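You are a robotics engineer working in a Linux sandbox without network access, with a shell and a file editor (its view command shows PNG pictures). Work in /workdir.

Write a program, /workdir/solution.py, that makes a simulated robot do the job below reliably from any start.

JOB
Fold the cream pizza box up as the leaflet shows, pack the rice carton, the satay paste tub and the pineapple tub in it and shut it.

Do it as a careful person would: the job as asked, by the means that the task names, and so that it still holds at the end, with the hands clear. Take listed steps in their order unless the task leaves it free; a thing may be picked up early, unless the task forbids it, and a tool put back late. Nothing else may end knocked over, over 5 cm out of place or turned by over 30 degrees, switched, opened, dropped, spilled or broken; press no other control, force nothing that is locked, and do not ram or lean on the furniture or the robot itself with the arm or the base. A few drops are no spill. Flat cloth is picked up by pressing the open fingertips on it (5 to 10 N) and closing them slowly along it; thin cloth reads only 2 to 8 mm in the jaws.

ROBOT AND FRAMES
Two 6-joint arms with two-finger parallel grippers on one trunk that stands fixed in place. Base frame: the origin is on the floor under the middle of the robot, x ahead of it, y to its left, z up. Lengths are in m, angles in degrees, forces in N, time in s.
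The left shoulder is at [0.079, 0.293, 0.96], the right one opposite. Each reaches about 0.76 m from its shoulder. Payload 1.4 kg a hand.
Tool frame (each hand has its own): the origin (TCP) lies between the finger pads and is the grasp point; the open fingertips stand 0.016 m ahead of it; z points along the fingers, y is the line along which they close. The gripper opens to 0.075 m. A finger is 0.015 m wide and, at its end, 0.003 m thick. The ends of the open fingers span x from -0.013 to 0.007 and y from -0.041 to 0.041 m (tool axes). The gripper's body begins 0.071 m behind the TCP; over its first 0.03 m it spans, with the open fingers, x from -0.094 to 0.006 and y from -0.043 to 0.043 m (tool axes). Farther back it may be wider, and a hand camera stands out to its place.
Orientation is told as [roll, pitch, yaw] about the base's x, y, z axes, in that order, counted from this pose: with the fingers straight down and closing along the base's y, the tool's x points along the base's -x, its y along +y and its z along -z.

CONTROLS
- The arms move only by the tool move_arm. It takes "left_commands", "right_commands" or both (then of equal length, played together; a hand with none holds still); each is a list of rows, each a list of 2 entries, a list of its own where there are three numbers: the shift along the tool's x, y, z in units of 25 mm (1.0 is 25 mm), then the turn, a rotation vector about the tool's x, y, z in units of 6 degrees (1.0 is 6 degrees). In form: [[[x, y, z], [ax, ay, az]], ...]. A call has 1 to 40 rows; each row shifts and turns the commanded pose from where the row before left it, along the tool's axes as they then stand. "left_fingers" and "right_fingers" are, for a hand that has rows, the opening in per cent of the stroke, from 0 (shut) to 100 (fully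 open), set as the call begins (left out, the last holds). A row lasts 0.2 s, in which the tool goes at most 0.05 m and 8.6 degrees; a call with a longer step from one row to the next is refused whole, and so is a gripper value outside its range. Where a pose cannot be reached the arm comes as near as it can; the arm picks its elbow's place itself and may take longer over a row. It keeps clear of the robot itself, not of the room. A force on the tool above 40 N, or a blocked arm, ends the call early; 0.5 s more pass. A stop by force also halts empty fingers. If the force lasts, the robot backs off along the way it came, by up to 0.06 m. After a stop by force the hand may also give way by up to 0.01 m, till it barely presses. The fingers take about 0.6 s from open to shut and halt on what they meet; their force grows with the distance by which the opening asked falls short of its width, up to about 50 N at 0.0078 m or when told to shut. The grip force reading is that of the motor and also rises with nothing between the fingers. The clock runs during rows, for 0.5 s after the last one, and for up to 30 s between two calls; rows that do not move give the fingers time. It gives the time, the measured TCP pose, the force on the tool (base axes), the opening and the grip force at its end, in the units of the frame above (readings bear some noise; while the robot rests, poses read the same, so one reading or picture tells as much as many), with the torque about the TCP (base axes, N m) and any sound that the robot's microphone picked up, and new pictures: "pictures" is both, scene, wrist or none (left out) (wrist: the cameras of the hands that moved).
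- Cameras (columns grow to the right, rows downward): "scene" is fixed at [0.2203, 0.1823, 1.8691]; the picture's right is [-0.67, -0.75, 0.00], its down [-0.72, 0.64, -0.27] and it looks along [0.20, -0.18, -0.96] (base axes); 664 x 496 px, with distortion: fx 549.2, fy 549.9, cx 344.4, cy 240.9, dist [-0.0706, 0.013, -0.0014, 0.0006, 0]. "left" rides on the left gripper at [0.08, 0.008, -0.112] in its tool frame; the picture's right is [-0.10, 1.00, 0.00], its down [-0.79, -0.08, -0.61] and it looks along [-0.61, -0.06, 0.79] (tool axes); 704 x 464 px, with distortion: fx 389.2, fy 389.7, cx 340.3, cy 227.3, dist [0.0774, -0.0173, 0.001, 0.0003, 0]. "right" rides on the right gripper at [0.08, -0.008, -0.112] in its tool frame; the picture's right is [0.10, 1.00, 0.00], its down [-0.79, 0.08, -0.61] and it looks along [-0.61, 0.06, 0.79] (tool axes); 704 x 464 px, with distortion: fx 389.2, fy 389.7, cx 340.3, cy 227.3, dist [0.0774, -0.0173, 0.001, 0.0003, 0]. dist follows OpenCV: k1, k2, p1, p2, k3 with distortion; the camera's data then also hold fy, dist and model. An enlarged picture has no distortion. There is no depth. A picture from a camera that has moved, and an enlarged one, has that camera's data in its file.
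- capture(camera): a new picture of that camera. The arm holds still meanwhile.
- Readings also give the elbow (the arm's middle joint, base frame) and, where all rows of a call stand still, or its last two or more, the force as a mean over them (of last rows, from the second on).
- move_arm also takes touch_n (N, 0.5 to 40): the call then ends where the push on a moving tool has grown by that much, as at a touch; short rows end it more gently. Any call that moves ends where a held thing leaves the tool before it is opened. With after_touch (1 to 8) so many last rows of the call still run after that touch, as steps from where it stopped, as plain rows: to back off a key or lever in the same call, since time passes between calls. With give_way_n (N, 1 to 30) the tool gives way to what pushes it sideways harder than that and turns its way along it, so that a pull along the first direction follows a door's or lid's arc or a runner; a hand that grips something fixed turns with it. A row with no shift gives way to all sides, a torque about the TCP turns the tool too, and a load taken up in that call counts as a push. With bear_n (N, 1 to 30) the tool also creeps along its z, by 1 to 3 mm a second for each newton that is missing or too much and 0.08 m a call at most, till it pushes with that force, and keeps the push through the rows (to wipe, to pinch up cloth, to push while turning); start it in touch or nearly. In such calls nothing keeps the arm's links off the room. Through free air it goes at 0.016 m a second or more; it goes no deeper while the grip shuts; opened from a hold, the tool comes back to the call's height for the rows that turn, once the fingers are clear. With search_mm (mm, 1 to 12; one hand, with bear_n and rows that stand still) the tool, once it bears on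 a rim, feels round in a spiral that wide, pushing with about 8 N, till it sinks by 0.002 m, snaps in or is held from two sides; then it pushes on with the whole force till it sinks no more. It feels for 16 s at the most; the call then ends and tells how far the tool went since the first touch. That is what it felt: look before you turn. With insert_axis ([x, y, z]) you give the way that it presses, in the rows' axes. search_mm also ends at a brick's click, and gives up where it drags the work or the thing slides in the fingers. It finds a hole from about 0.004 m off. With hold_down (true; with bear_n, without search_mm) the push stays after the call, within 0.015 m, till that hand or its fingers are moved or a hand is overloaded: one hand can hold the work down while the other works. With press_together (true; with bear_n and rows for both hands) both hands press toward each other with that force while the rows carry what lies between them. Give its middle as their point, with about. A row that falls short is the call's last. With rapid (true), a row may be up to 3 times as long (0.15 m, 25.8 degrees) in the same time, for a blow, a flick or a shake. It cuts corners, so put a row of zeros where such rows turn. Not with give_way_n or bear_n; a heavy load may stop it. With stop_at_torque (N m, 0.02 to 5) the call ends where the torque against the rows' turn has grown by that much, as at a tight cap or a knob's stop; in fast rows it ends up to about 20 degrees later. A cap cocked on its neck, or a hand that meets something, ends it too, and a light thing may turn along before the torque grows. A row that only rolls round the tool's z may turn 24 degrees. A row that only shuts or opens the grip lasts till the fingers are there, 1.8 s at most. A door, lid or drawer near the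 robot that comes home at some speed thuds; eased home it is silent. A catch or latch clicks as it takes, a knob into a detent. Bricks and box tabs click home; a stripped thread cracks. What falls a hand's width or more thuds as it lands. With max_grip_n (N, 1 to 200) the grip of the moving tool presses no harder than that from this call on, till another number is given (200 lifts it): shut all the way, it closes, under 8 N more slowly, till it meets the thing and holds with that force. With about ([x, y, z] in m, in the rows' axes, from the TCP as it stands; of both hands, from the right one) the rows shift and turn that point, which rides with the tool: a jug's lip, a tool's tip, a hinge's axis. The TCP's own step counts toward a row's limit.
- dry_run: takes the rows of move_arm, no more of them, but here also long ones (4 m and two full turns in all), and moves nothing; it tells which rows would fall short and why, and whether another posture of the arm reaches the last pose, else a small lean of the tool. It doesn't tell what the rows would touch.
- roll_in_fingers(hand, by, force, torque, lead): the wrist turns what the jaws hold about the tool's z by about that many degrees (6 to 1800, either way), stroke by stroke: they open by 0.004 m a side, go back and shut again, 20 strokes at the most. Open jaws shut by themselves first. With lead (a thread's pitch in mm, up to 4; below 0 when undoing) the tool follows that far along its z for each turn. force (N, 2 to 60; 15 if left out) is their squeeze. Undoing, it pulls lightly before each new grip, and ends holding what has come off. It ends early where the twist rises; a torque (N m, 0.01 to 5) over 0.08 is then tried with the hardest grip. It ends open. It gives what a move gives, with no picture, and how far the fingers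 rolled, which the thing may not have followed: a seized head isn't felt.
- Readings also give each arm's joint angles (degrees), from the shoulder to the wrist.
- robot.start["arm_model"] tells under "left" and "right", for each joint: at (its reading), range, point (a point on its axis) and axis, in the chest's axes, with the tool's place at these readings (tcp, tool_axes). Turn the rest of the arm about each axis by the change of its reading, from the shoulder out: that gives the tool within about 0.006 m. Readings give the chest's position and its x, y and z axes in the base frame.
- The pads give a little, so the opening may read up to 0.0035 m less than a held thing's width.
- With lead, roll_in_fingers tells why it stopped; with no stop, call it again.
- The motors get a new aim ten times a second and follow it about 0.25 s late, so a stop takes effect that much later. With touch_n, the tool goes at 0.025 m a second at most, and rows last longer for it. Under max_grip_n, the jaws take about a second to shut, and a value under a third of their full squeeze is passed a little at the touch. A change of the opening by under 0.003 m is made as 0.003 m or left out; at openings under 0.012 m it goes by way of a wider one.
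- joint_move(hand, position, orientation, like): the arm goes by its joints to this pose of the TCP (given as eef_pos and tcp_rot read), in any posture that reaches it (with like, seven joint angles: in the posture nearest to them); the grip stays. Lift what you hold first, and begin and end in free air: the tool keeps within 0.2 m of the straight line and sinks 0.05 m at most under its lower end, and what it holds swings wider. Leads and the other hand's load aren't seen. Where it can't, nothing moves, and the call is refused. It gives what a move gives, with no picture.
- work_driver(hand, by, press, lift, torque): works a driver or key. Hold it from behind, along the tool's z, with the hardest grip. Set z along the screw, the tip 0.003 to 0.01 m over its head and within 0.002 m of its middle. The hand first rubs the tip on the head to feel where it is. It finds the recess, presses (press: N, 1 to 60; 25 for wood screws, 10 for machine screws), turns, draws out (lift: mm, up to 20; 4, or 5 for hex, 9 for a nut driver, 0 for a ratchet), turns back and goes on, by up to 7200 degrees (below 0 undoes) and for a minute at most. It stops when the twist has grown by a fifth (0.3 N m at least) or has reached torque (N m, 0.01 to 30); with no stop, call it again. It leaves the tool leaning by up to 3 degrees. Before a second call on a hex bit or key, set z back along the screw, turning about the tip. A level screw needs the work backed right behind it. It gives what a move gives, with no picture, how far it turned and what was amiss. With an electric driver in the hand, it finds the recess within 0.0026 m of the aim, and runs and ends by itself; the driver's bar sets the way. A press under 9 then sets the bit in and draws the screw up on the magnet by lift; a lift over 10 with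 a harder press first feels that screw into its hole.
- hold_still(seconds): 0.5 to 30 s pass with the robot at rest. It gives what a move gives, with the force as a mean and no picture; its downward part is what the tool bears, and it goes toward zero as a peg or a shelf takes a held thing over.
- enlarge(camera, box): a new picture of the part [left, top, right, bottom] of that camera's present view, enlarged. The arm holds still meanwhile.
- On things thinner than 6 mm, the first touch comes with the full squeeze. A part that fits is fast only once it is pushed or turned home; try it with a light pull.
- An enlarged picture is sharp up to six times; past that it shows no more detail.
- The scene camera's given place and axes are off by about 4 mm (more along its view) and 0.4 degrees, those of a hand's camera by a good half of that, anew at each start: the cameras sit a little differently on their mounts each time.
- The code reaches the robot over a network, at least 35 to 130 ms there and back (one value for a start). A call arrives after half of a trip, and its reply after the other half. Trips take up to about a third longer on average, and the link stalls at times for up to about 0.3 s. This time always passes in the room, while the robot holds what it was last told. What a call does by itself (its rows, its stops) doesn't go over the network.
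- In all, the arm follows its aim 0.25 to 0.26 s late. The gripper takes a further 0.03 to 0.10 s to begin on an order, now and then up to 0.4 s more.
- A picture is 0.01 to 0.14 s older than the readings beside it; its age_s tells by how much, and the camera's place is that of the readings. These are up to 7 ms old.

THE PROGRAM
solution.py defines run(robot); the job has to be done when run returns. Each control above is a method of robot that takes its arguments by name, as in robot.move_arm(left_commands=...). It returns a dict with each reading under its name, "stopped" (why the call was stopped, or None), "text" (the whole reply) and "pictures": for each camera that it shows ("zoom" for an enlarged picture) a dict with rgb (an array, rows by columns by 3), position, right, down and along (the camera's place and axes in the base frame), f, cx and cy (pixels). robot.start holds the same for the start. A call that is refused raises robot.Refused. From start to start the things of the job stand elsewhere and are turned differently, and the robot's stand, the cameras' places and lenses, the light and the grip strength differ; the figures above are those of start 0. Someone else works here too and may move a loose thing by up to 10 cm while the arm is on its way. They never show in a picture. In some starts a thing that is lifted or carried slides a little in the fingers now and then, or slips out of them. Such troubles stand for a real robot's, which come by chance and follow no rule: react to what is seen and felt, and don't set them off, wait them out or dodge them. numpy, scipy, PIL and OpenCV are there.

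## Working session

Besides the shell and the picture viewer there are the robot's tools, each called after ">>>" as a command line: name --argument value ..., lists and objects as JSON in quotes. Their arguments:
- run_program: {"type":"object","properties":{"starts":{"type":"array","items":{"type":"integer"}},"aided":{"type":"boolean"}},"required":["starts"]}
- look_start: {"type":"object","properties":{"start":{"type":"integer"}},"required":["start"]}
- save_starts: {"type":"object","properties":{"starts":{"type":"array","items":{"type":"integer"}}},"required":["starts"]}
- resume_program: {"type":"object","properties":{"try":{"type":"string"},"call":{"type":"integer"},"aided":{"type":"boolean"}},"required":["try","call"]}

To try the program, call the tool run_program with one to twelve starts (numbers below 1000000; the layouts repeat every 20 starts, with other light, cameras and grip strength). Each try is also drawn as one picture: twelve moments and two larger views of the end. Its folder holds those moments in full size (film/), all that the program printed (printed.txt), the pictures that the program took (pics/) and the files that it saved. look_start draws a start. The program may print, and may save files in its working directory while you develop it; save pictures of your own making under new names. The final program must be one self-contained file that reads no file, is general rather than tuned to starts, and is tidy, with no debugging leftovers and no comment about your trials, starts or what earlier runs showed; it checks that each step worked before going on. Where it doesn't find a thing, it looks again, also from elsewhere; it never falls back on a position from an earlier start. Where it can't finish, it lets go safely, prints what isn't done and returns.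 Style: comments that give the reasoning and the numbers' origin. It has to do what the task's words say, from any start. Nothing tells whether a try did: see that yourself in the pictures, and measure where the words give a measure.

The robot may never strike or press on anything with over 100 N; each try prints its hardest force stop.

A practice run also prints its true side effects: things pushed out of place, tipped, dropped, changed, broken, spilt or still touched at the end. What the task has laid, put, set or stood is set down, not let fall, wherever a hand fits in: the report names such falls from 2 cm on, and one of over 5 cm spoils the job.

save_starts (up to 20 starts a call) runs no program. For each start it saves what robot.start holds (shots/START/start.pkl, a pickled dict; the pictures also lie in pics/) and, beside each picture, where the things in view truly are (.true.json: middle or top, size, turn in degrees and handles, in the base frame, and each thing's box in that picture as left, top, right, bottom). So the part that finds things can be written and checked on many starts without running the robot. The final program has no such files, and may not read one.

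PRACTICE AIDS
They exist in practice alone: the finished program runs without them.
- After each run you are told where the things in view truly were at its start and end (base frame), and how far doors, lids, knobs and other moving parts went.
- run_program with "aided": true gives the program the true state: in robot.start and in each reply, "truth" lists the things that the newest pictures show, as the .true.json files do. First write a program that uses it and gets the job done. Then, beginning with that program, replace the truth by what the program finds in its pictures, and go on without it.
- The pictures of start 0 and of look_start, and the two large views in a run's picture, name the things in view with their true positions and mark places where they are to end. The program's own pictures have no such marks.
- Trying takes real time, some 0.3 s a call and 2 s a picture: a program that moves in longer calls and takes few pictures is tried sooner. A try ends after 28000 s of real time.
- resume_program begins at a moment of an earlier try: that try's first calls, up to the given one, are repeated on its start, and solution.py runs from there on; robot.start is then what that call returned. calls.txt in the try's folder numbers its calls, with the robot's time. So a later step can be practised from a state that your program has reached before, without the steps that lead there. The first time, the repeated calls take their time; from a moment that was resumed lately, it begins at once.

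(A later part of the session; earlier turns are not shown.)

```bash
cd /workdir; cat src/i_ways.py src/j_tray.py
```

```text
# ------------------------------------------------------------------------------------ choosing hands and postures
# Each step says where a fingertip has to go and how hard it has to push. Which hand does it, and how that hand is
# turned, is chosen among some thousand candidates, since two hands at one small box leave little room.

def upright_hands(frame, leans, towards, spins, places=(0,)):
    """Tool axes with the camera's side toward spin, leaned toward a direction; with the lean and place of each."""
    lean, toward, spin, place = grid(leans, towards, spins, places)
    keep = (lean > 0) | (toward == towards[0])
    lean, toward, spin, place = lean[keep], toward[keep] + frame.place[2], spin[keep] + frame.place[2], place[keep]
    return turn(heading(toward + 90), lean) @ axes(-UP, heading(spin)), lean, place.astype(int)


class Pads:
    """Candidate postures in which one finger's pad faces along the level direction d.

    tilt: how far the fingers point along d; lean: how far the hand leans aside, camera low; place: a free number.
    """

    def __init__(self, d, opening, tilts, leans, places=(0,), sides=(-1, 1)):
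        self.tilt, self.lean, side, self.place = grid(tilts, leans, sides, places)
        z, x = d * col(sind(self.tilt)) - UP * col(cosd(self.tilt)), col(side) * np.cross(UP, d)
        c, s = col(cosd(self.lean)), col(sind(self.lean))
        self.R = axes(z * c - x * s, x * c + z * s)
        self.tip = np.c_[0.005 * np.sign(self.lean), -np.sign(self.R[:, :, 1] @ d) * opening / 2, 0.015 + 0 * side]


class Way:
    """One arm's part in a step: it comes through the air to hover, works through the aims and ends at exit."""

    def __init__(self, arm, opening, aims, cost):
        self.arm, self.opening, self.cost = arm, opening, cost
        self.hover, *self.aims, self.exit = aims


class Ways:
    """Of the candidates (first axis) for leading the tool point tip through points (second axis), those that the arm
    can go, cheapest first.

    It begins at enter from the first point, and ends at leave[1] from point number leave[0]. card: points of the
    box that the hand has to keep clear of, except within spare of the tip. but: an item that it may touch.
    """

    def __init__(self, arm, room, R, tip, points, forces, cost, opening=0.0, enter=0.03 * UP, leave=(0, 0.03 * UP),
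                 card=NO_LOAD, spare=0.0, clear=0.003, but=None):
        shape = len(R), points.shape[-2], 3
        rows = np.r_[0, :shape[1], leave[0]]
        R = np.broadcast_to(R if R.ndim == 4 else R[:, None], shape + (3,))[:, rows]
        tip, points, forces = (np.broadcast_to(v, shape)[:, rows] for v in (tip[..., None, :], points, forces))
        points[:, 0] += enter
        points[:, -1] += leave[1]
        forces[:, [0, -1]] = 0
        p = points - apply(R, tip)
        q, margin = ik(arm.side, p, R)
        low = (p[..., 2:] + R[..., 2, :] @ HAND_CORNERS.T).min((1, 2)) - TABLE
        i = np.flatnonzero((margin.min(1) > 5) & (low > 0.012))
        posture = Posture(arm.side, q[i])
        pushed = arm.as_read(q[i]) + posture.pull(forces[i], tip[i])
        beyond = Posture(arm.side, pushed)
        margin = np.minimum(margin[i], np.minimum(pushed - Q_MIN, Q_MAX - pushed).min(-1) + 3).min(1)
        offset = norm(beyond.p - p[i]).max(1)
        bodies = np.stack([posture.capsules(opening), beyond.capsules(opening)], 1)
        cost = (cost + np.zeros(len(p)))[i] + 0.3 * np.maximum(15 - margin, 0) + 30 * offset
        k = np.flatnonzero((margin > 5) & (offset < FARTHEST) & (body_gap(bodies).min((1, 2)) > 0.003))
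        k = k[np.argsort(cost[k])][:1200]
        k = k[(room.gap(beads(bodies[k, 0]), but) - BEAD_RADIUS).min((1, 2)) > 0.004]
        for part in np.array_split(card[np.argsort(-card[:, 2])], len(card) // 150 + 1):
            for j in range(1, shape[1] + 1):
                at = i[k], j
                k = k[hand_gap(p[at], R[at], opening, part, tip[at], spare) > clear]
        self.arm, self.opening, self.cost, self.bodies = arm, opening, cost[k], bodies[k]
        self.poses = [v[i[k]] for v in (p, R, forces, tip)]

    def __getitem__(self, k):
        return Way(self.arm, self.opening, [Aim(*v) for v in zip(*(v[k] for v in self.poses))], self.cost[k])


def pair(options, together=False):
    """The cheapest two ways, one for each arm, that keep apart: by 12 mm if possible.

    The second arm stands at its one aim while the first works, unless they move together.
    """
    best, found = 40, None
    for first, second in options:
        last = first.bodies.shape[2] - 1
        rows = sorted(range(last + 1), key=lambda j: j not in (last - 1, last // 2))
        checks = [(kind, j, j if together else 1) for j in rows for kind in (0, 1)] + [(0, last, -1)]
        for w, own in enumerate(first.cost[:20]):
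            left, gap = np.arange(len(second.cost)), np.ones(len(second.cost))
            for kind, j, k in checks + [(None,) * 3]:
                cost = own + second.cost[left] + 1000 * np.maximum(0.012 - gap, 0)
                keep = (cost < best) & (gap > 0.002)
                left, gap, cost = left[keep], gap[keep], cost[keep]
                if not len(left):
                    break
                if kind is None:
                    best, found = cost.min(), (first[w], second[left[cost.argmin()]])
                    found[0].cost = best
                else:
                    gap = np.minimum(gap, arms_gap(second.bodies[left, kind, k], first.bodies[w, kind, j]))
    if not found:
        raise NoWay('the two hands find no room')
    return found


def cheapest(*options):
    options = [ways for ways in options if len(ways.cost)]
    if not options:
        raise NoWay('no posture reaches')
    return min(options, key=lambda ways: ways.cost[0])[0]


def holds(arm, room, frame, spots, force, card, leans=(0, 15, 30, 45)):
    """Ways to hold the box down with shut fingertips at one of the spots: x, y (mm) and a cost."""
    R, lean, place = upright_hands(frame, leans, range(0, 360, 45), range(0, 360, 30), range(len(spots)))
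    x, y, cost = A(spots, float)[place].T
    return Ways(arm, room, R, TIP, frame.at(np.c_[x, y, CARD + 0 * x])[:, None], force, cost + 0.02 * lean,
                card=thinned(card[card[:, 2] > TABLE + 0.005], 0.006), clear=0.005)


@contextmanager
def held_down(bench, hold):
    """One hand presses the box on the table for as long as the other works."""
    arm, aim = hold.arm, hold.aims[0]
    bench.go(arm, hold.hover, 0.0)
    bench.confirm(arm)
    arm.move(aim.off(0.008 * UP))
    arm.settle()
    arm.move(aim.off(), aim.off(force=-5 * UP), step=0.004)
    arm.move(aim, step=0.01)
    with bench.staying(arm):
        yield
    arm.move(aim.off(force=-2 * UP), hold.exit, step=0.012)


def catch_edge(bench, way, out, flat):
    """Sets a fingertip down beside a cut edge, on the table if the card lies flat, and brings its pad to bear on it."""
    arm, aim, down = way.arm, way.aims[0], -2.0 * UP * flat
    bench.go(arm, way.hover, way.opening)
    beside = out * ((way.hover.p - aim.p) @ out)
    arm.move(aim.off(beside + 0.008 * UP))
    arm.settle()
    arm.move(aim.off(beside), aim.off(beside, down), step=0.003)
    arm.move(aim.off(force=aim.force + down), step=0.004)


def ease_back(way, to, out):
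    """Lets the card spring back slowly as far as aim number to, and leaves it sideways."""
    aims = [aim.off(force=aim.force / 2) for aim in way.aims[:to:-1]]
    way.arm.move(*aims, way.aims[to].off(AWAY * out), way.exit, step=0.02)


BESIDE, AWAY = 0.009, 0.018     # m from an edge at which a finger comes down and goes up: over twice the aiming error
LEANS = (0, 15, 30, 42)


# ------------------------------------------------------------------------------------------------ folding the tray
# A crease keeps about 0.58 of what it has been bent beyond 14 degrees. The long ones take about 0.25 N m, an ear's
# 0.07 N m; the forces below are these over the lever, plus what keeps a pad from slipping (friction about 1).

def plan_tip(bench, box, s):
    """A flat side is too short to be lifted by its edge against its crease. So it is held down instead, and the whole
    blank is swung up about that crease by the opposite edge, at five times the lever."""
    frame, far, rise = box.frame, 'side' + MARK[-s], A([0, 3, 6, 10, 15, 21, 28, 35, 42, 50])
    d, pivot, swing = s * frame.ex, frame.at(s * 81.5, 0, 1.5), turn(s * frame.ey, rise)
    rest = box.cloud(apart_from('side' + MARK[s])) - pivot
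    card = np.vstack([pivot + rest @ turn(s * frame.ey, a).T for a in (25, 58)])
    pads = Pads(d, 0.06, (8, 14), LEANS, (-70, -30, 15, 60))
    edge = box.at(far, np.c_[-s * 126.3 + 0 * pads.place, pads.place, 1 + 0 * pads.place])
    points = pivot + apply(swing, (edge - pivot)[:, None]) - UP * np.clip(0.0448 * sind(box[far]), 0, 0.01)
    forces = apply(swing, d * col(np.interp(rise, (20, 50), (7, 4))) + UP * col(np.minimum(2, rise / 5)))
    cost = 0.05 * abs(pads.tilt - 14) + 0.03 * pads.lean + 0.015 * abs(pads.place - 20)
    spots = [(s * 94, y, 0.02 * abs(y - 30)) for y in (-60, -30, 0, 30, 60)]
    return pair((Ways(arm, bench.room, pads.R, pads.tip, points, forces, cost, 0.06, 0.03 * UP - BESIDE * d,
                      (3, 0.04 * UP - AWAY * d)), holds(arm.other, bench.room, frame, spots, -20 * UP, card))
                for arm in bench.arms)


def tip_blank(bench, s):
    way, hold = planned(bench, plan_tip, s)
    out, side = -s * bench.box.frame.ex, 'side' + MARK[s]
    with held_down(bench, hold):
        catch_edge(bench, way, out, bench.box['side' + MARK[-s]] < 5)
        way.arm.move(*way.aims[1:], step=0.01, rest=5)
        ease_back(way, 3, out)
    bench.look({side: (0, 21, 45)})


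def plan_side(bench, box, s):
    """A pad takes the side's edge from outside, then its face, and lays it nearly flat on the base."""
    frame, side, out = box.frame, 'side' + MARK[s], s * box.frame.ex
    angles = np.r_[np.arange(box[side], 171, 12), 176]
    along, normal = out * col(cosd(angles)) + UP * col(sind(angles)), UP * col(cosd(angles)) - out * col(sind(angles))
    edge = 44.8 * along - 1.5 * normal - (UP + sind(8) * out) * col(np.interp(angles, (60, 90), (16, 9)))
    face = col(np.interp(angles, (90, 130, 176), (36, 38, 36))) * along - 2.5 * normal
    path = edge + (face - edge) * col(np.clip((angles - 78) / 12, 0, 1))
    path[:, 2] = np.maximum(path[:, 2], 0.5)
    forces = col(np.interp(angles, (60, 100), (6, 7.5))) * normal - col(np.interp(angles, (20, 60), (4, 0))) * along
    others = box.raised(apart_from(side))
    card = np.vstack([others] + [box.bent({side: a}).cloud(family(side)) for a in (90, 115, 140, 170)])
    options, sprung = [], int(np.searchsorted(angles, 88))
    for arm in bench.arms:      # each hand keeps to its own end of the box
        pads = Pads(-out, 0.045, (4, 8, 12), LEANS, (20, 45, 65))
        points = frame.at(s * 81.5, 0, 1.5) + (path + (arm.side * col(pads.place) * frame.ey)[:, None]) / 1000
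        cost = 0.1 * abs(pads.tilt - 8) + 0.02 * pads.lean + 0.02 * pads.place
        spots = [(s * x, -arm.side * y, 0.03 * y + 0.04 * (15 - x)) for x in (15, -10) for y in (15, 40, 65)]
        options.append((Ways(arm, bench.room, pads.R, pads.tip, points, forces, cost, 0.045, 0.03 * UP + 0.012 * out,
                             (sprung, 0.04 * UP + AWAY * out), others, 0.014, 0.002),
                        holds(arm.other, bench.room, frame, spots, 4 * out - 22 * UP, card)))
    return *pair(options), sprung


def raise_side(bench, s):
    way, hold, sprung = planned(bench, plan_side, s)
    arm, first, out = way.arm, way.aims[0], s * bench.box.frame.ex
    with held_down(bench, hold):
        bench.go(arm, way.hover, way.opening)
        arm.move(first.off(0.012 * out))
        arm.settle()
        arm.move(first.off(force=-4 * out), step=0.005)
        arm.lead(way.aims)
        arm.move(way.aims[-1].off(force=-14 * UP), step=0.01, rest=5)
        arm.move(*[aim.off() for aim in way.aims[:sprung:-1]], way.aims[sprung].off(AWAY * out), way.exit, step=0.012)
    # Pressed on the front and back walls, the ears have been bent outward.
    bench.look({'side' + MARK[s]: (5, 83, 110)}, *({end + ' ear' + MARK[s]: (-50, -31, 10)} for end in ('front', 'back')))


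# The shut fingers' edges, as points about the tip (mm): whichever of them leads is what meets a panel.
FINGER_EDGES = np.vstack([np.linspace((x, s * y, 0), (far, s * wide, back), 34) for s in (-1, 1) for x, y, far, wide, back in
                          ((6, 3, 7, 25, -68), (-6, 3, -94, 20, -51), (0, 3, -30, 25, -68), (-6, 0, -94, 0, -51))])


def leading(points, panel):
    """Of each row of points (flat frame), the one that meets the panel first when they come from outside."""
    return points[np.arange(len(points)), np.where(panel.depth(points) > 0, points[..., 2], -99).argmax(-1)]


def plan_ear(bench, box, ear):
    """Shut fingertips sweep the ear round from outside, low down, so that they do not tip the side outward."""
    frame, s, end = box.frame, 1 if ear[-1] == '+' else -1, 1 if 'back' in ear else -1
    angles = steps(min(box[ear], 60) - 16, 156, 20)
    R, lean, follow = upright_hands(frame, (0, 12, 24, 36), range(0, 360, 30), range(0, 360, 20), range(4))
    R = turn(UP, s * end * 0.3 * np.outer(follow, angles - 70)) @ R[:, None]
    reachable = [ik(arm.side, frame.at(s * 60, end * 80, 35), R[:, [0, -1]])[1].min(1) > -15 for arm in bench.arms]
    R, lean, follow = (v[np.any(reachable, 0)] for v in (R, lean, follow))
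    spot, swept = A([s * 95, end * 124, 0]), box.bent({ear: angles})
    panel_axes = swept.placed(ear)[0]
    contact = np.stack([leading(spot + FINGER_EDGES @ np.swapaxes(R[:, k], 1, 2) @ panel_axes[k], PANELS[ear])
                        for k in range(len(angles))], 1)
    points = swept.at(ear, spot) - contact[..., 2:] * panel_axes[..., 2] / 1000
    lever = abs(contact[..., 1]) - 83.5
    tipping = (abs(contact[..., 0]) - 81.5) / np.maximum(lever, 1) * cosd(angles)   # torque on the side per that on the ear
    cost = 6 * np.maximum(tipping.max(1) - 0.35, 0) + 1.5 * np.maximum(-tipping.min(1) - 0.35, 0) + \
        0.1 * contact[..., 2].mean(1) + 0.01 * lean + 0.15 * follow
    keep, sprung = (lever.min(1) > 18) & (cost < 9), int(np.searchsorted(angles, 58))
    others = box.raised(apart_from(ear))
    card = np.vstack([others] + [box.bent({ear: a}).cloud([ear]) for a in (60, 110, 150)])
    spots = [(x, -end * y, 0.005 * abs(y - 50) + 0.01 * abs(x)) for x in (-35, 0, 35) for y in (15, 50, 108)]
    return *pair((Ways(arm, bench.room, R[keep], TIP, points[keep], 1.5 * panel_axes[..., 2], cost[keep], 0.0, 0.05 * UP,
                       (sprung, 0.05 * UP), others), holds(arm.other, bench.room, frame, spots, -12 * UP, card, (0, 20, 40)))
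                 for arm in bench.arms), sprung


def fold_ear(bench, ear):
    way, hold, sprung = planned(bench, plan_ear, ear)
    arm, side = way.arm, PANELS[ear].parent
    with held_down(bench, hold):
        bench.go(arm, way.hover, 0.0)
        arm.move(way.aims[0].off())
        arm.settle(1)
        arm.lead(way.aims[1:], tries=2)
        bench.rig.wait(5)       # the crease gives a little more while it is held
        arm.move(*[aim.off() for aim in way.aims[sprung:][::-1]], way.exit, step=0.02)
    bench.look({side: (bench.box[side] - 25, bench.box[side] - 4, bench.box[side] + 8), ear: (-45, 88, 115)})


def plan_front(bench, box):
    """The front is lifted by the side edge of its far end: a pad pushing toward the crease would buckle the strip.
    Flat card is caught with a corner of the pad; under card that stands up a little, the pad gets a better hold."""
    frame, options = box.frame, []
    angles = np.r_[box['front'] + A([0, 2, 4, 7, 11, 16]), steps(box['front'] + 22, 86, 7)]
    gained = np.minimum(angles - angles[0], 14)     # the strip's two short creases give while the load builds up
    lifted = box.bent({'front': angles, 'top': box['top'] + 0.47 * gained, 'inner': box['inner'] + 0.39 * gained})
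    card = np.vstack([box.raised(), box.bent({'front': 80}).cloud(family('front'))])
    spots = [(x, y, 0.03 * abs(y + 30) + 0.01 * abs(x)) for x in (-35, 0, 35) for y in (-45, -25, -5, 20)]
    sprung, out = int(np.searchsorted(angles, 33)), -frame.ex
    pads, deep = Pads(-out, 0.07, (16,), (33, 25, 41)), np.clip(85 * sind(box['front']), 0, 7)
    forces = -5 * out + (frame.ey * col(sind(angles)) + UP * col(cosd(angles))) * col(np.minimum(3.1, gained / 4))
    for arm in bench.arms:
        options.append((Ways(arm, bench.room, pads.R, pads.tip, lifted.at('inner', (0.3 * deep - 76.5, -174, 1 - deep)),
                             forces, 0.2 * abs(pads.lean - 33), 0.07, 0.03 * UP + (BESIDE + 0.0006 * deep) * out,
                             (sprung, 0.04 * UP + AWAY * out), box.raised(apart_from('front')), 0.014, 0.002),
                        holds(arm.other, bench.room, frame, spots, 3 * out - 20 * UP, card)))
    return *pair(options), sprung


def lift_front(bench):
    way, hold, sprung = planned(bench, plan_front)
    arm, out = way.arm, -bench.box.frame.ex
    with held_down(bench, hold):
        catch_edge(bench, way, out, bench.box['front'] < 5)
        for first in range(1, len(way.aims), 3):    # slowly: the crease resists more when it is bent fast
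            arm.move(*way.aims[first:first + 3], step=0.003)
            if (arm.aim.point - arm.now().point) @ out > 0.015:     # the edge has slipped off
                arm.move(arm.aim.off(0.03 * UP), way.exit, step=0.02)
                break
        else:
            bench.rig.wait(3)
            ease_back(way, sprung, out)
    bench.look({'front': (-2, 41, 70), 'top': (-5, 0, 10)})


# y and z (mm) of the fingertip that rolls the inner wall over the ears, and its push along y and z (N).
ROLL = A([(-165, 50, 0, 0), (-140, 72, 2, 2), (-112, 84, 3, 1), (-88, 86, 3, 0), (-74, 82, 5, -2), (-62, 72, 4, -5),
          (-55, 65, 3, -6), (-61, 62, 0, -6), (-58, 53, 0, -9), (-57, 44, 0, -11), (-57, 34, 0, -9), (-58, 24, 0, -7),
          (-59, 18, 0, -6)], float)


def plan_roll(bench, box):
    """One finger pushes the front wall up and the inner wall over and down; the other is then outside the wall."""
    frame, pads = box.frame, Pads(box.frame.ey, 0.035, (0, 6), (-25, -12, 0, 12, 25), (-40, -10, 20))
    points = frame.at(np.c_[0 * ROLL[:, 0], ROLL[:, :2]]) + (col(pads.place) * frame.ex)[:, None] / 1000
    cost = 0.2 * pads.tilt + 0.08 * abs(pads.lean) + 0.03 * abs(pads.place + 10)
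    card = np.vstack([box.raised(), box.bent({'front': 90, 'top': 0, 'inner': 0}).cloud(family('front'))])
    spots = [(x, y, 0.01 * abs(y - 20) + 0.01 * abs(x)) for x in (-35, 0, 35) for y in (-5, 20, 45)]
    walls = box.raised(['side-', 'side+', 'back ear-', 'back ear+'])
    return pair((Ways(arm, bench.room, pads.R, pads.tip * [1, -1, 1], points, ROLL[:, 2:] @ [frame.ey, UP], cost, 0.035,
                      -0.02 * frame.ey, (-1, 0.07 * UP - 0.008 * frame.ey), walls, 0.014, 0.006),
                 holds(arm.other, bench.room, frame, spots, -2 * frame.ey - 14 * UP, card)) for arm in bench.arms)


def roll_front(bench):
    way, hold = planned(bench, plan_roll)
    arm, frame, clicks = way.arm, bench.box.frame, bench.rig.clicks
    with held_down(bench, hold):
        bench.go(arm, way.hover, way.opening)
        arm.move(way.aims[0])
        arm.settle()
        arm.lead(way.aims[1:], tries=2, most=18)
        last, arm.trim = way.aims[-1], np.zeros(6)
        pinch = Aim(last.p + 0.003 * UP - frame.ey * (82 + frame.local(last.p)[1]) / 1000, last.R)
        arm.grip(0.024, Aim(pinch.p + 0.006 * frame.ey, last.R, -8 * UP, last.tip))
        arm.move(pinch.off(0.006 * frame.ey), rest=1)
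        arm.grip(0.0, pinch, max_grip_n=30)
        # Pinched, the inner wall stands with its tabs on the base. Under a push from above and an easing grip it
        # creeps till they find their slots.
        for push, squeezes in ((16, (18, 13, 10, 7, 4)), (22, (30, 18, 13, 10, 7, 4))):
            for squeeze in squeezes:
                arm.grip(0.0, pinch.off(force=-push * UP), 5, max_grip_n=squeeze)
            if bench.rig.clicks > clicks:
                break
        arm.grip(0.03, pinch, max_grip_n=200)
        arm.move(pinch.off(0.05 * UP))
        if bench.rig.clicks > clicks:       # a fingertip on the wall's top seats it fully
            top = Aim.at(frame.at(frame.local(pinch.point)[0], -83, WALL + CARD), pinch.R)
            arm.grip(0.0, top.off(0.015 * UP))
            arm.settle(1)
            arm.move(top, top.off(force=-18 * UP), step=0.008, rest=3)
            arm.move(top.off(0.04 * UP), step=0.015)
    if bench.rig.clicks > clicks:
        bench.box = bench.box.bent(TRAY)
        bench.look({'front': (40, 90, 95)})
    else:
        bench.look({'front': (0, 55, 95), 'top': (0, 55, 100), 'inner': (0, 35, 100)})


TRAY = dict.fromkeys(family('front') + family('side-') + family('side+'), 90.0)
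```

```bash
cd /workdir; cat src/k_place.py src/n_run.py; cat dev/hook.py; cat dev/mk dev/lg dev/mv.py
```

```text
# ------------------------------------------------------------------------------------------------- moving the box

def between(start, goal, step=0.012):
    count = int(max(norm(goal.place[:2] - start.place[:2]) / step, abs(goal.place - start.place)[2:].max() / 3)) + 2
    return [Frame(*place) for place in np.linspace(start.place, goal.place, count)]


def fits(bench, box, spare=0.012):
    """Whether the box lies clear of all else, and so far on the table that its near side can be pressed down."""
    return bench.room.inside(box.frame.origin) > 0.094 + spare and bench.room.box_gap(box) > spare


def sweeps_clear(bench, box, goal):
    least = min(0.008, bench.room.box_gap(box) - 0.002)
    return all(bench.room.box_gap(box.put(frame)) > least for frame in between(box.frame, goal, 0.02))


def places(bench, box, yaws, tilt=0.0, near=0.3, spare=0.012):
    """Frames where the box fits, with their cost, cheapest first: both arms do best midway between their shoulders,
    0.32 m ahead of them. near weighs the distance from where the box is; the first of the yaws is preferred."""
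    x, y, k = grid(np.arange(0.32, 0.5, 0.01), np.arange(-0.02, 0.3, 0.0125), range(len(yaws)))
    cost = 100 * (np.hypot(x - 0.385, 0.6 * (y - 0.05)) + near * norm(np.c_[x, y] - box.frame.place[:2])) + 0.8 * k
    for i in np.argsort(cost):
        frame = Frame(x[i], y[i], yaws[int(k[i])], tilt)
        if bench.room.inside(frame.origin) > 0.094 + spare and fits(bench, box.put(frame), spare):
            yield frame, cost[i]


def best_place(bench, box, plan, candidates, most, enough):
    """Of up to most places, unlike each other, the one where plan comes cheapest. Stops when enough of them do."""
    tried, good = [], []
    for frame, cost in candidates:
        if all(abs((frame.place - other.place) / [0.025, 0.03, 6, 1]).max() > 1 for other in tried):
            tried.append(frame)
            try:
                good.append((plan(bench, box.put(frame))[0].cost + 0.5 * cost, len(tried), frame))
            except NoWay:
                pass
            if len(tried) == most or len(good) == enough:
                break
    if not good:
        raise NoWay('there is no place on the table where the arms can do it')
    return min(good)[2]


FLAT_YAWS = (-4, -11, 3)    # with the lid toward the left arm and the front toward the right one


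def planned(bench, plan, *args):
    """The plan for a step on the blank, which is first slid to a better place if the arms cannot do it here."""
    if fits(bench, bench.box, 0.003):
        try:
            return plan(bench, bench.box, *args)
        except NoWay:
            pass
    bring(bench, best_place(bench, bench.box, lambda *at: plan(*at, *args), places(bench, bench.box, FLAT_YAWS), 20, 3))
    return plan(bench, bench.box, *args)


def drags(arm, bench, frames, spots):
    """Ways to drag the blank with a fingertip. Card slides on the table at half the friction that a pad has on it."""
    R, lean, place = upright_hands(frames[0], (0, 20, 40), range(0, 360, 45), range(0, 360, 45), range(len(spots)))
    points = A([frame.at(np.c_[spots, [CARD] * len(spots)]) for frame in frames]).swapaxes(0, 1)[place]
    keep = hand_gap(points[:, 0] - R @ TIP, R, 0.0, bench.box.raised()) > 0.01
    travel = np.gradient(points, axis=1)
    forces = 3.7 * travel / col(norm(travel) + 2e-4) - 7 * UP
    on_table = bench.room.inside(points).min(1) > 0.015
    keep, cost = keep & on_table, 0.03 * lean + 0.5 * place
    return Ways(arm, bench.room, R[keep], TIP, points[keep], forces[keep], cost[keep], leave=(-1, 0.03 * UP))


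def plan_slide(bench, goal):
    """One finger only shifts the blank; to turn it takes one on the lid and one at the front."""
    frames = between(bench.box.frame, goal)
    if goal.place[2] == bench.box.frame.place[2]:
        return [cheapest(*(drags(arm, bench, frames, [(0, 0), (-45, 45), (-45, -45)]) for arm in bench.arms))]
    front = [(0, -110), (-45, -110)] if bench.box['front'] < 3 else []
    return pair([(drags(bench.left, bench, frames, [(0, 215), (0, 160), (-45, 160)]),
                  drags(bench.right, bench, frames, front + [(0, -30), (-35, -30)]))], together=True)


def slide(bench, goal):
    """Slides the blank to the goal, or to a stopover from where that can be done."""
    box, here = bench.box, bench.box.frame.place
    goal = Frame(*goal.place[:2], here[2]) if abs(goal.place[2] - here[2]) < 3.5 else goal
    offsets = np.stack(grid(*[np.arange(-0.06, 0.16, 0.02)] * 2), -1)
    stopovers = [Frame(*goal.place[:2] + d, yaw) for d in offsets[np.argsort(norm(offsets))]
                 for yaw in {here[2], goal.place[2]} if norm(goal.place[:2] + d - here[:2]) > 0.025 or yaw != here[2]]
    for leg in [goal] + stopovers:
        if bench.room.inside(leg.origin) > 0.05 and bench.room.box_gap(box.put(leg)) > 0.008 and \
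                sweeps_clear(bench, box, leg) and sweeps_clear(bench, box.put(leg), goal):
            try:
                ways = plan_slide(bench, leg)
                break
            except NoWay:
                continue
    else:
        raise NoWay('the blank cannot be slid to where the arms can work on it')
    for way in ways:
        bench.go(way.arm, way.hover, 0.0)
        way.arm.busy = True
    bench.confirm(ways[0].arm)
    for way in ways:
        way.arm.move(way.aims[0].off(0.008 * UP))
        way.arm.settle(1)
    bench.rig.move({w.arm: [w.aims[0].off(), w.aims[0].off(force=-7 * UP)] for w in ways}, {}, 0.004)
    bench.rig.move({w.arm: w.aims for w in ways}, {}, 0.049)
    for way in ways:
        way.arm.lead(way.aims[-1:])
        way.arm.busy = False
    bench.box = box.put(leg)
    bench.rig.move({w.arm: [w.aims[-1].off(force=-4 * UP), w.aims[-1].off(), w.exit] for w in ways}, {}, 0.012)
    bench.look()


def bring(bench, goal):
    for attempt in range(5):
        off = abs(bench.box.frame.place - goal.place)
        if norm(off[:2]) < 0.008 + 0.004 * attempt and off[2] < 3.5 + attempt and fits(bench, bench.box, 0.004):
            return
        slide(bench, goal)


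# --------------------------------------------------------------------------------------------------------- the job

def back_off(bench):
    """Takes the push off both hands, sets down or opens what they hold, and lifts them clear."""
    for arm in sorted(bench.arms, key=lambda arm: arm.busy):
        arm.trim, arm.busy = np.zeros(6), False
        now, gap = arm.now(), float(arm.read('finger_gap'))
        try:
            if arm is bench.right and bench.load and gap > 0.02:
                arm.move(now.off(UP * (TABLE + 0.01 - now.point[2])), step=0.005, touch_n=6)
        except Setback:     # the touch that was wanted
            now = arm.now()
        for part in (lambda: arm.move(now, step=0.01), lambda: gap > 0.001 and arm.grip(gap + 0.015, max_grip_n=200),
                     lambda: arm.move(now.back(0.03), now.back(0.03).off(0.03 * UP), step=0.012)):
            try:
                part()
            except Setback:
                pass
    if bench.grip:
        bench.box = bench.box.put(Frame(*bench.box.frame.place[:3]))
    bench.grip = bench.load = None


def insist(bench, what, step, good, fair=None, tries=4):
    """Repeats a step till the pictures show it done well; in the end it is enough if it is done fairly."""
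    for _ in range(tries):
        if good():
            return
        try:
            step()
        except Setback as setback:
            print(f'{what}: {setback}')
            back_off(bench)
            bench.look_afresh()
    if not (fair or good)():
        raise GiveUp(what)


def bend_to(bench, crease, least, fair, step, *args):
    insist(bench, f'folding the {crease}', lambda: step(bench, *args), lambda: bench.box[crease] > least,
           lambda: bench.box[crease] > fair)


def get_bearings(bench):
    bench.find_blank()
    bench.find_room(bench.calibrate(6, True))


def lay_out(bench):
    bring(bench, next(places(bench, bench.box, FLAT_YAWS, spare=0.018))[0])
    bench.calibrate(4, False)


def fold_tray(bench):
    for s in (1, -1):
        bend_to(bench, 'side' + MARK[s], 11, 8, tip_blank, s)
    for s in (1, -1):
        bend_to(bench, 'side' + MARK[s], 72, 62, raise_side, s)
    for ear in ('front ear+', 'front ear-', 'back ear+', 'back ear-'):
        bend_to(bench, ear, 76, 66, fold_ear, ear)
    bend_to(bench, 'front', 28, 22, lift_front)
    insist(bench, 'locking the front wall', lambda: roll_front(bench),
           lambda: min(bench.box[name] for name in family('front')) > 78)


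def fold_lid(bench):
    insist(bench, 'raising the lid', lambda: raise_lid(bench), lambda: lid_rise(bench.box) > 28, tries=6)
    for s in (1, -1):
        bend_to(bench, 'wing' + MARK[s], WING_GOOD, 76, fold_wing, s)
    bend_to(bench, 'flap', 58, 50, fold_flap)
    held_plan(bench, plan_end, LID_YAWS)
    let_go(bench)
    bench.look()


def fill(bench):
    for item in bench.room.items:
        insist(bench, f'packing the {item.name}', lambda: pack(bench, item), lambda: is_packed(bench, item))


def is_packed(bench, item):
    item.packed = False
    if item.frame:
        corners = item.frame.at(500 * item.size * (TUB_LABEL / 0.0185 if item.round else block((-1, 1), (-1, 1), (0,))))
        item.packed = abs(bench.box.frame.local(corners)[:, :2] - [0, 2]).max() < 72
    return item.packed


def close(bench):
    insist(bench, 'shutting the lid', lambda: shut(bench), lambda: bench.box['back'] + bench.box['lid'] > 174, tries=1)
    for arm in bench.arms:
        bench.rest(arm)


STAGES = [get_bearings, lay_out, fold_tray, fold_lid, fill, close]


# ================================================================ development hook
import pickle,builtins,time,inspect,traceback,io,zlib,base64,resource
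TRUTH_NAME={'side-':'left side','side+':'right side','front':'front wall','top':'wall top','inner':'inner wall','back':'back wall','lid':'lid','flap':'lid flap',
 'front ear-':'left front ear','front ear+':'right front ear','back ear-':'left back ear','back ear+':'right back ear','wing-':'left lid wing','wing+':'right lid wing'}
SHORT={'side-':'s-','side+':'s+','front':'F','top':'T','inner':'I','back':'B','lid':'L','flap':'fl','front ear-':'fe-','front ear+':'fe+','back ear-':'be-','back ear+':'be+','wing-':'w-','wing+':'w+'}
np.set_printoptions(precision=3,suppress=True,linewidth=220)
def log(*a):
    with open('log.txt','a') as f: builtins.print(f'[{H.calls} {H.t:.0f}]',*a,file=f)
def print(*a): builtins.print(*a); log('!!',*a)
def where(): return '/'.join(f.function for f in inspect.stack(0)[::-1] if f.filename==inspect.currentframe().f_code.co_filename and f.function not in ('<lambda>','insist','bend_to','_play','move','run','_run','where','call','g','do_job','<listcomp>'))
class Hook:
    def __init__(s): s.calls=0; s.t=0; s.T={}; s.stamp={}; s.gauge=(np.eye(3),np.zeros(3)); s.stage=0; s.nviews=0; s.jump={}
    def note(s,r):
        s.t=r.get('t',s.t); t=r.get('truth')
        if t:
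            for x in (t['things'] if isinstance(t,dict) else t): s.T[x['name']]=x; s.stamp[x['name']]=s.calls
H=Hook()
class Proxy:
    def __init__(s,robot): s._r=robot; s.start=robot.start; s.Refused=robot.Refused; H.note(robot.start)
    def __getattr__(s,name):
        f=getattr(s._r,name)
        def call(**k):
            H.calls+=1
            r=f(**k); H.note(r)
            odd=[l for l in r.get('text','').splitlines() if l.startswith('heard') or 'short by' in l or 'out of reach' in l]
            if r.get('stopped') or odd: log('   ~',where(),r.get('stopped'),[o[:150] for o in odd])
            return r
        return call
def true_frame():
    b=H.T.get('cream pizza box')
    if not b: return None
    c,yaw,tilt=A(b['centre']),b['yaw'],b['tilt']
    P={n:A(H.T['cream pizza box '+TRUTH_NAME[n]]['pivot']) for n in ('side-','side+','front','back') if H.stamp.get('cream pizza box '+TRUTH_NAME[n],-9)>=H.stamp['cream pizza box']-0}
    if len(P)==4:
        u,v=P['side+']-P['side-'],P['back']-P['front']; y2=np.degrees(np.arctan2(u[1]-v[0],u[0]+v[1])); yaw+=np.clip((y2-yaw+180)%360-180,-.5,.5)
        tilt=np.degrees(np.arcsin(v[2]/norm(v))) if abs(v[2])>.0011 else 0
    F=Frame(0,0,yaw,tilt); return Frame(*(c-F.at(0,0,1.5))[:2],yaw,tilt)
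def gauged(F):
    R,o=H.gauge; return Frame(*(R@A([*F.place[:2],0])+o)[:2],F.place[2]+np.degrees(np.arctan2(R[1,0],R[0,0])),F.place[3])
def true_box():
    F=true_frame()
    return F and Box(gauged(F),{n:H.T.get('cream pizza box '+t,{}).get('now',0) for n,t in TRUTH_NAME.items()})
def true_item(name):
    t=H.T.get(name); return t and gauged(Frame(*t['centre'][:2],t['yaw']))
def show(box): return f"{box.frame.place} "+' '.join(f'{SHORT[n]}{box[n]:.0f}' for n in CREASES if abs(box[n])>=1.5)
def plain(box): return box and (box.frame.place,dict(box.angles))
def record(d):
    with open('rec.pkl','ab') as f: pickle.dump(d,f)
_take=Bench.take
def take(self,arm=None,of=None):
    v=_take(self,arm,of); v.call=H.calls; c=v.camera
    record(dict(kind='view',call=H.calls,name=arm.name if arm else 'scene' if of is None else 'zoom',lens={k:x for k,x in c.picture.items() if k!='rgb'},position=c.position,R=c.R,open=zlib.compress(np.packbits(v.open).tobytes()),tint=v.tint,tag=where(),box=plain(self.box),truth=plain(true_box()),q=v.shot.q,
        items={i.name:(true_item(i.name).place,H.T[i.name]['foot_top_z'],H.T[i.name]['tilt'],H.stamp[i.name]) for i in self.room.items if i.name in H.T}))
    return v
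Bench.take=take
_play=Rig._play
def play(self,poses,options):
    first={a.name:a.command for a in self.arms}; tag=where()
    try: return _play(self,poses,options)
    finally:
        call=H.calls; film=None
        if FILM and not tag.endswith('/go') and 'settle' not in tag and (FILM==1 or any(w in tag for w in FILM.split(','))):
            self.robot.capture(camera='scene'); film=plain(true_box()); B=true_box()
            log('     .',tag.split('/')[-1],*[f'{a.name[0]} aim {B.frame.local(a.aim.point).round()} now {B.frame.local(a.now().point).round()} F {(a.read("ft_force")@B.frame.R).round()}' for a in poses],show(B))
        record(dict(kind='move',call=call,tag=tag,first=first,poses={a.name:w for a,w in poses.items()},options=options,text=self.reply['text'] if 'short' in self.reply['text'] or self.reply['stopped'] else '',film=film,
            arms={a.name:dict(aim=a.aim.point,force=a.aim.force,now=a.now().point,q=a.joints(),ft=a.read('ft_force'),gap=a.read('finger_gap'),trim=a.trim) for a in self.arms}))
Rig._play=play
_cal=Bench.calibrate
def calibrate(self,count,rough):
    views=_cal(self,count,rough); F,G=true_frame(),self.box.frame
    if F:
        R=turn(UP,G.place[2]-F.place[2]); H.gauge=R,G.origin-R@F.origin
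    log('calibrated',len(self.sightings),'blank',G.place,'true',F and F.place); record(dict(kind='cal',call=H.calls,errors=[self.left.errors,self.right.errors,self.scene_errors],gauge=H.gauge,box=plain(self.box)))
    return views
Bench.calibrate=calibrate
_room=Bench.find_room
def find_room(self,views):
    _room(self,views); r=self.room; log('room edge',r.edge.place,'leaflet',r.leaflet.place,'board',r.board.place,[i.frame and i.frame.place for i in r.items],'true',[true_item(i.name) and true_item(i.name).place for i in r.items])
Bench.find_room=find_room
_spot=Bench.spot
def spot(self,item,view,*a):
    ok=_spot(self,item,view,*a); t=true_item(item.name); log('  spot',item.name,ok,item.frame and item.frame.place,'true',t and t.place,H.T.get(item.name,{}).get('foot_top_z'),H.T.get(item.name,{}).get('tilt'))
    if CHEAT and t: item.frame=t; return True
    return ok
Bench.spot=spot
_track=Bench.track
def track(self,views,box,doubts):
    T=true_box(); record(dict(kind='track',call=H.calls,views=[v.call for v in views],box=plain(box),doubts=doubts,truth=plain(T),tag=where(),held=bool(self.grip),stamp={n:H.stamp.get('cream pizza box '+t,-1) for n,t in TRUTH_NAME.items()}))
    if CHEAT: log('  true',show(T)); return T
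    t0=time.process_time(); got=_track(self,views,box,doubts)
    if T:
        d=got.frame.place-T.frame.place
        log('  true',show(T),f'| err {d[0]*1000:.1f} {d[1]*1000:.1f} {d[2]:.1f} {d[3]:.1f}',' '.join(f'{SHORT[n]}{got[n]-T[n]:+.0f}' for n in CREASES if abs(got[n]-T[n])>=3),f'cpu {time.process_time()-t0:.1f}')
    else: log('  seen',show(got))
    return got
Bench.track=track
class Pk(pickle.Pickler):
    def persistent_id(s,o):
        if isinstance(o,type) and globals().get(o.__name__) is o: return ('c',o.__name__)
        if isinstance(o,Proxy): return ('robot',)
        if isinstance(o,np.ndarray) and o.ndim==3 and o.dtype==np.uint8: return ('rgb',o.shape)
class Un(pickle.Unpickler):
    def persistent_load(s,i): return globals()[i[1]] if i[0]=='c' else s.robot if i[0]=='robot' else np.broadcast_to(np.uint8(0),i[1])
def save(bench):
    f=io.BytesIO(); Pk(f).dump((bench,H.__dict__)); record(dict(kind='state',call=H.calls,data=zlib.compress(f.getvalue())))
def timed(name):
    f=globals()[name]
    def g(bench,*a,**k):
        if name not in ('slide','carry','back_off','take_tray','let_go'): save(bench)
        return f(bench,*a,**k)
    globals()[name]=g
for nm in 'slide tip_blank raise_side fold_ear lift_front roll_front raise_lid fold_wing fold_flap carry pack shut back_off take_tray let_go'.split(): timed(nm)
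def run(robot):
    robot=Proxy(robot); t0=time.time()
    if STATE:
        u=Un(io.BytesIO(zlib.decompress(base64.b64decode(STATE)))); u.robot=robot; bench,h=u.load(); H.__dict__.update(h); bench.rig.reply=robot.start
    else: bench=Bench(robot)
    try:
        for H.stage in range(H.stage,min(len(STAGES),UNTIL)):
            save(bench); log('STAGE',STAGES[H.stage].__name__); STAGES[H.stage](bench)
    except Exception:
        log(traceback.format_exc()[-1500:])
    log('END real',round(time.time()-t0),'cpu',round(time.process_time()),'mem',resource.getrusage(0).ru_maxrss//1000,'true',true_box() and show(true_box()))
#!/usr/bin/env python3
# mk [cheat=1] [until=N] [from=NNN_startS:call] [plain=1]
import sys,glob,pickle,base64,py_compile
o=dict(a.split('=') for a in sys.argv[1:]); s=''.join(open(f).read() for f in sorted(glob.glob('/workdir/src/[a-y]_*.py')))
if not o.get('plain'):
    state=None
    if 'from' in o:
        d,c=o['from'].split(':'); d=glob.glob(f'/workdir/runs/{d}')[0]; f=open(d+'/rec.pkl','rb')
        while True:
            try: r=pickle.load(f)
            except EOFError: break
            if r['kind']=='state' and r['call']==int(c): state=base64.b64encode(r['data']).decode()
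        assert state
    s+=open('/workdir/dev/hook.py').read()+f"CHEAT={o.get('cheat',0)}\nUNTIL={o.get('until',99)}\nSTATE={state!r}\nFILM={1 if o.get('film')=='1' else o.get('film',0)!r}\n"
    if 'extra' in o: s+=open(o['extra']).read()
open('/workdir/solution.py','w').write(s); py_compile.compile('/workdir/solution.py',doraise=True); print(len(s.splitlines()),'lines')
#!/usr/bin/env python3
# lg RUN [from call] : compact log (only changed angles)
import sys,glob,re
for d in sorted(glob.glob(f'/workdir/runs/{sys.argv[1]}*')):
    print('=====',d.split('/')[-1]); last={}; line=''; c0=int(sys.argv[2]) if len(sys.argv)>2 else 0; c=0
    for l in open(d+'/log.txt'):
        l=l.rstrip(); m=re.match(r'\[(\d+) (\d+)\]\s*(.*)',l)
        if m: c=int(m.group(1))
        if not m:
            if c>=c0 and '^^' not in l and 'File' in l or 'Error' in l or 'GiveUp' in l or 'Setback' in l or 'NoWay' in l: print('   ',l.strip()[:150])
            continue
        b=re.sub(r'\s+',' ',m.group(3)).replace('[ ','[').replace(' ]',']')
        t=re.match(r'true \[([^\]]*)\](.*?)(\| .*)?$',b)
        if t:
            p=[float(x) for x in t.group(1).split()]; now={k:int(v) for k,v in re.findall(r'(s[-+]|fe[-+]|be[-+]|w[-+]|fl|[FTIBL])(-?\d+)',t.group(2))}
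            b=f'-> {p[0]*1000:.0f},{p[1]*1000:.0f},{p[2]:.0f}'+(f',{p[3]:.0f}' if p[3] else '')+' '+' '.join(f'{k}{now.get(k,0)}' for k in {**last,**now} if abs(now.get(k,0)-last.get(k,0))>=3)+' '+re.sub(r' cpu.*','',t.group(3) or '')
            last={k:(now.get(k,0) if abs(now.get(k,0)-last.get(k,0))>=3 else last.get(k,0)) for k in {**last,**now}}
            if c>=c0: print(' ',b.strip(),end='')
        elif c>=c0 and not b.startswith('STAGE'): print(f'\n[{c} {m.group(2)}]',re.sub(r' mem \d+$','',b).replace('hand out of reach, approached as far as the arm can','short').replace('; the commanded pose is now the measured one','')[:200],end='')
    print()
exec(open('/workdir/dev/R.py').read())
import sys
np.set_printoptions(precision=1,suppress=True,linewidth=200)
r=Run(sys.argv[1]); a,b=int(sys.argv[2]),int(sys.argv[3])
B=unplain([v for v in r.recs if v['kind']=='view' and v['call']<=a and v['truth']][-1]['truth']); F=B.frame
for m in r.recs:
    if m['kind']=='move' and a<=m['call']<=b:
        for n in m['poses']:
            d=m['arms'][n]; R=m['poses'][n][-1][1]
            print(m['call'],m['tag'].split('/',2)[-1][-30:],n[0],len(m['poses'][n]),'aim',F.local(d['aim']),'now',F.local(d['now']),'F',d['force']@F.R,'ft',d['ft']@F.R,'gap',round(float(d['gap'])*1000),'z',(R[:,2]@F.R*10).round(1),'x',(R[:,0]@F.R*10).round(1))
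```

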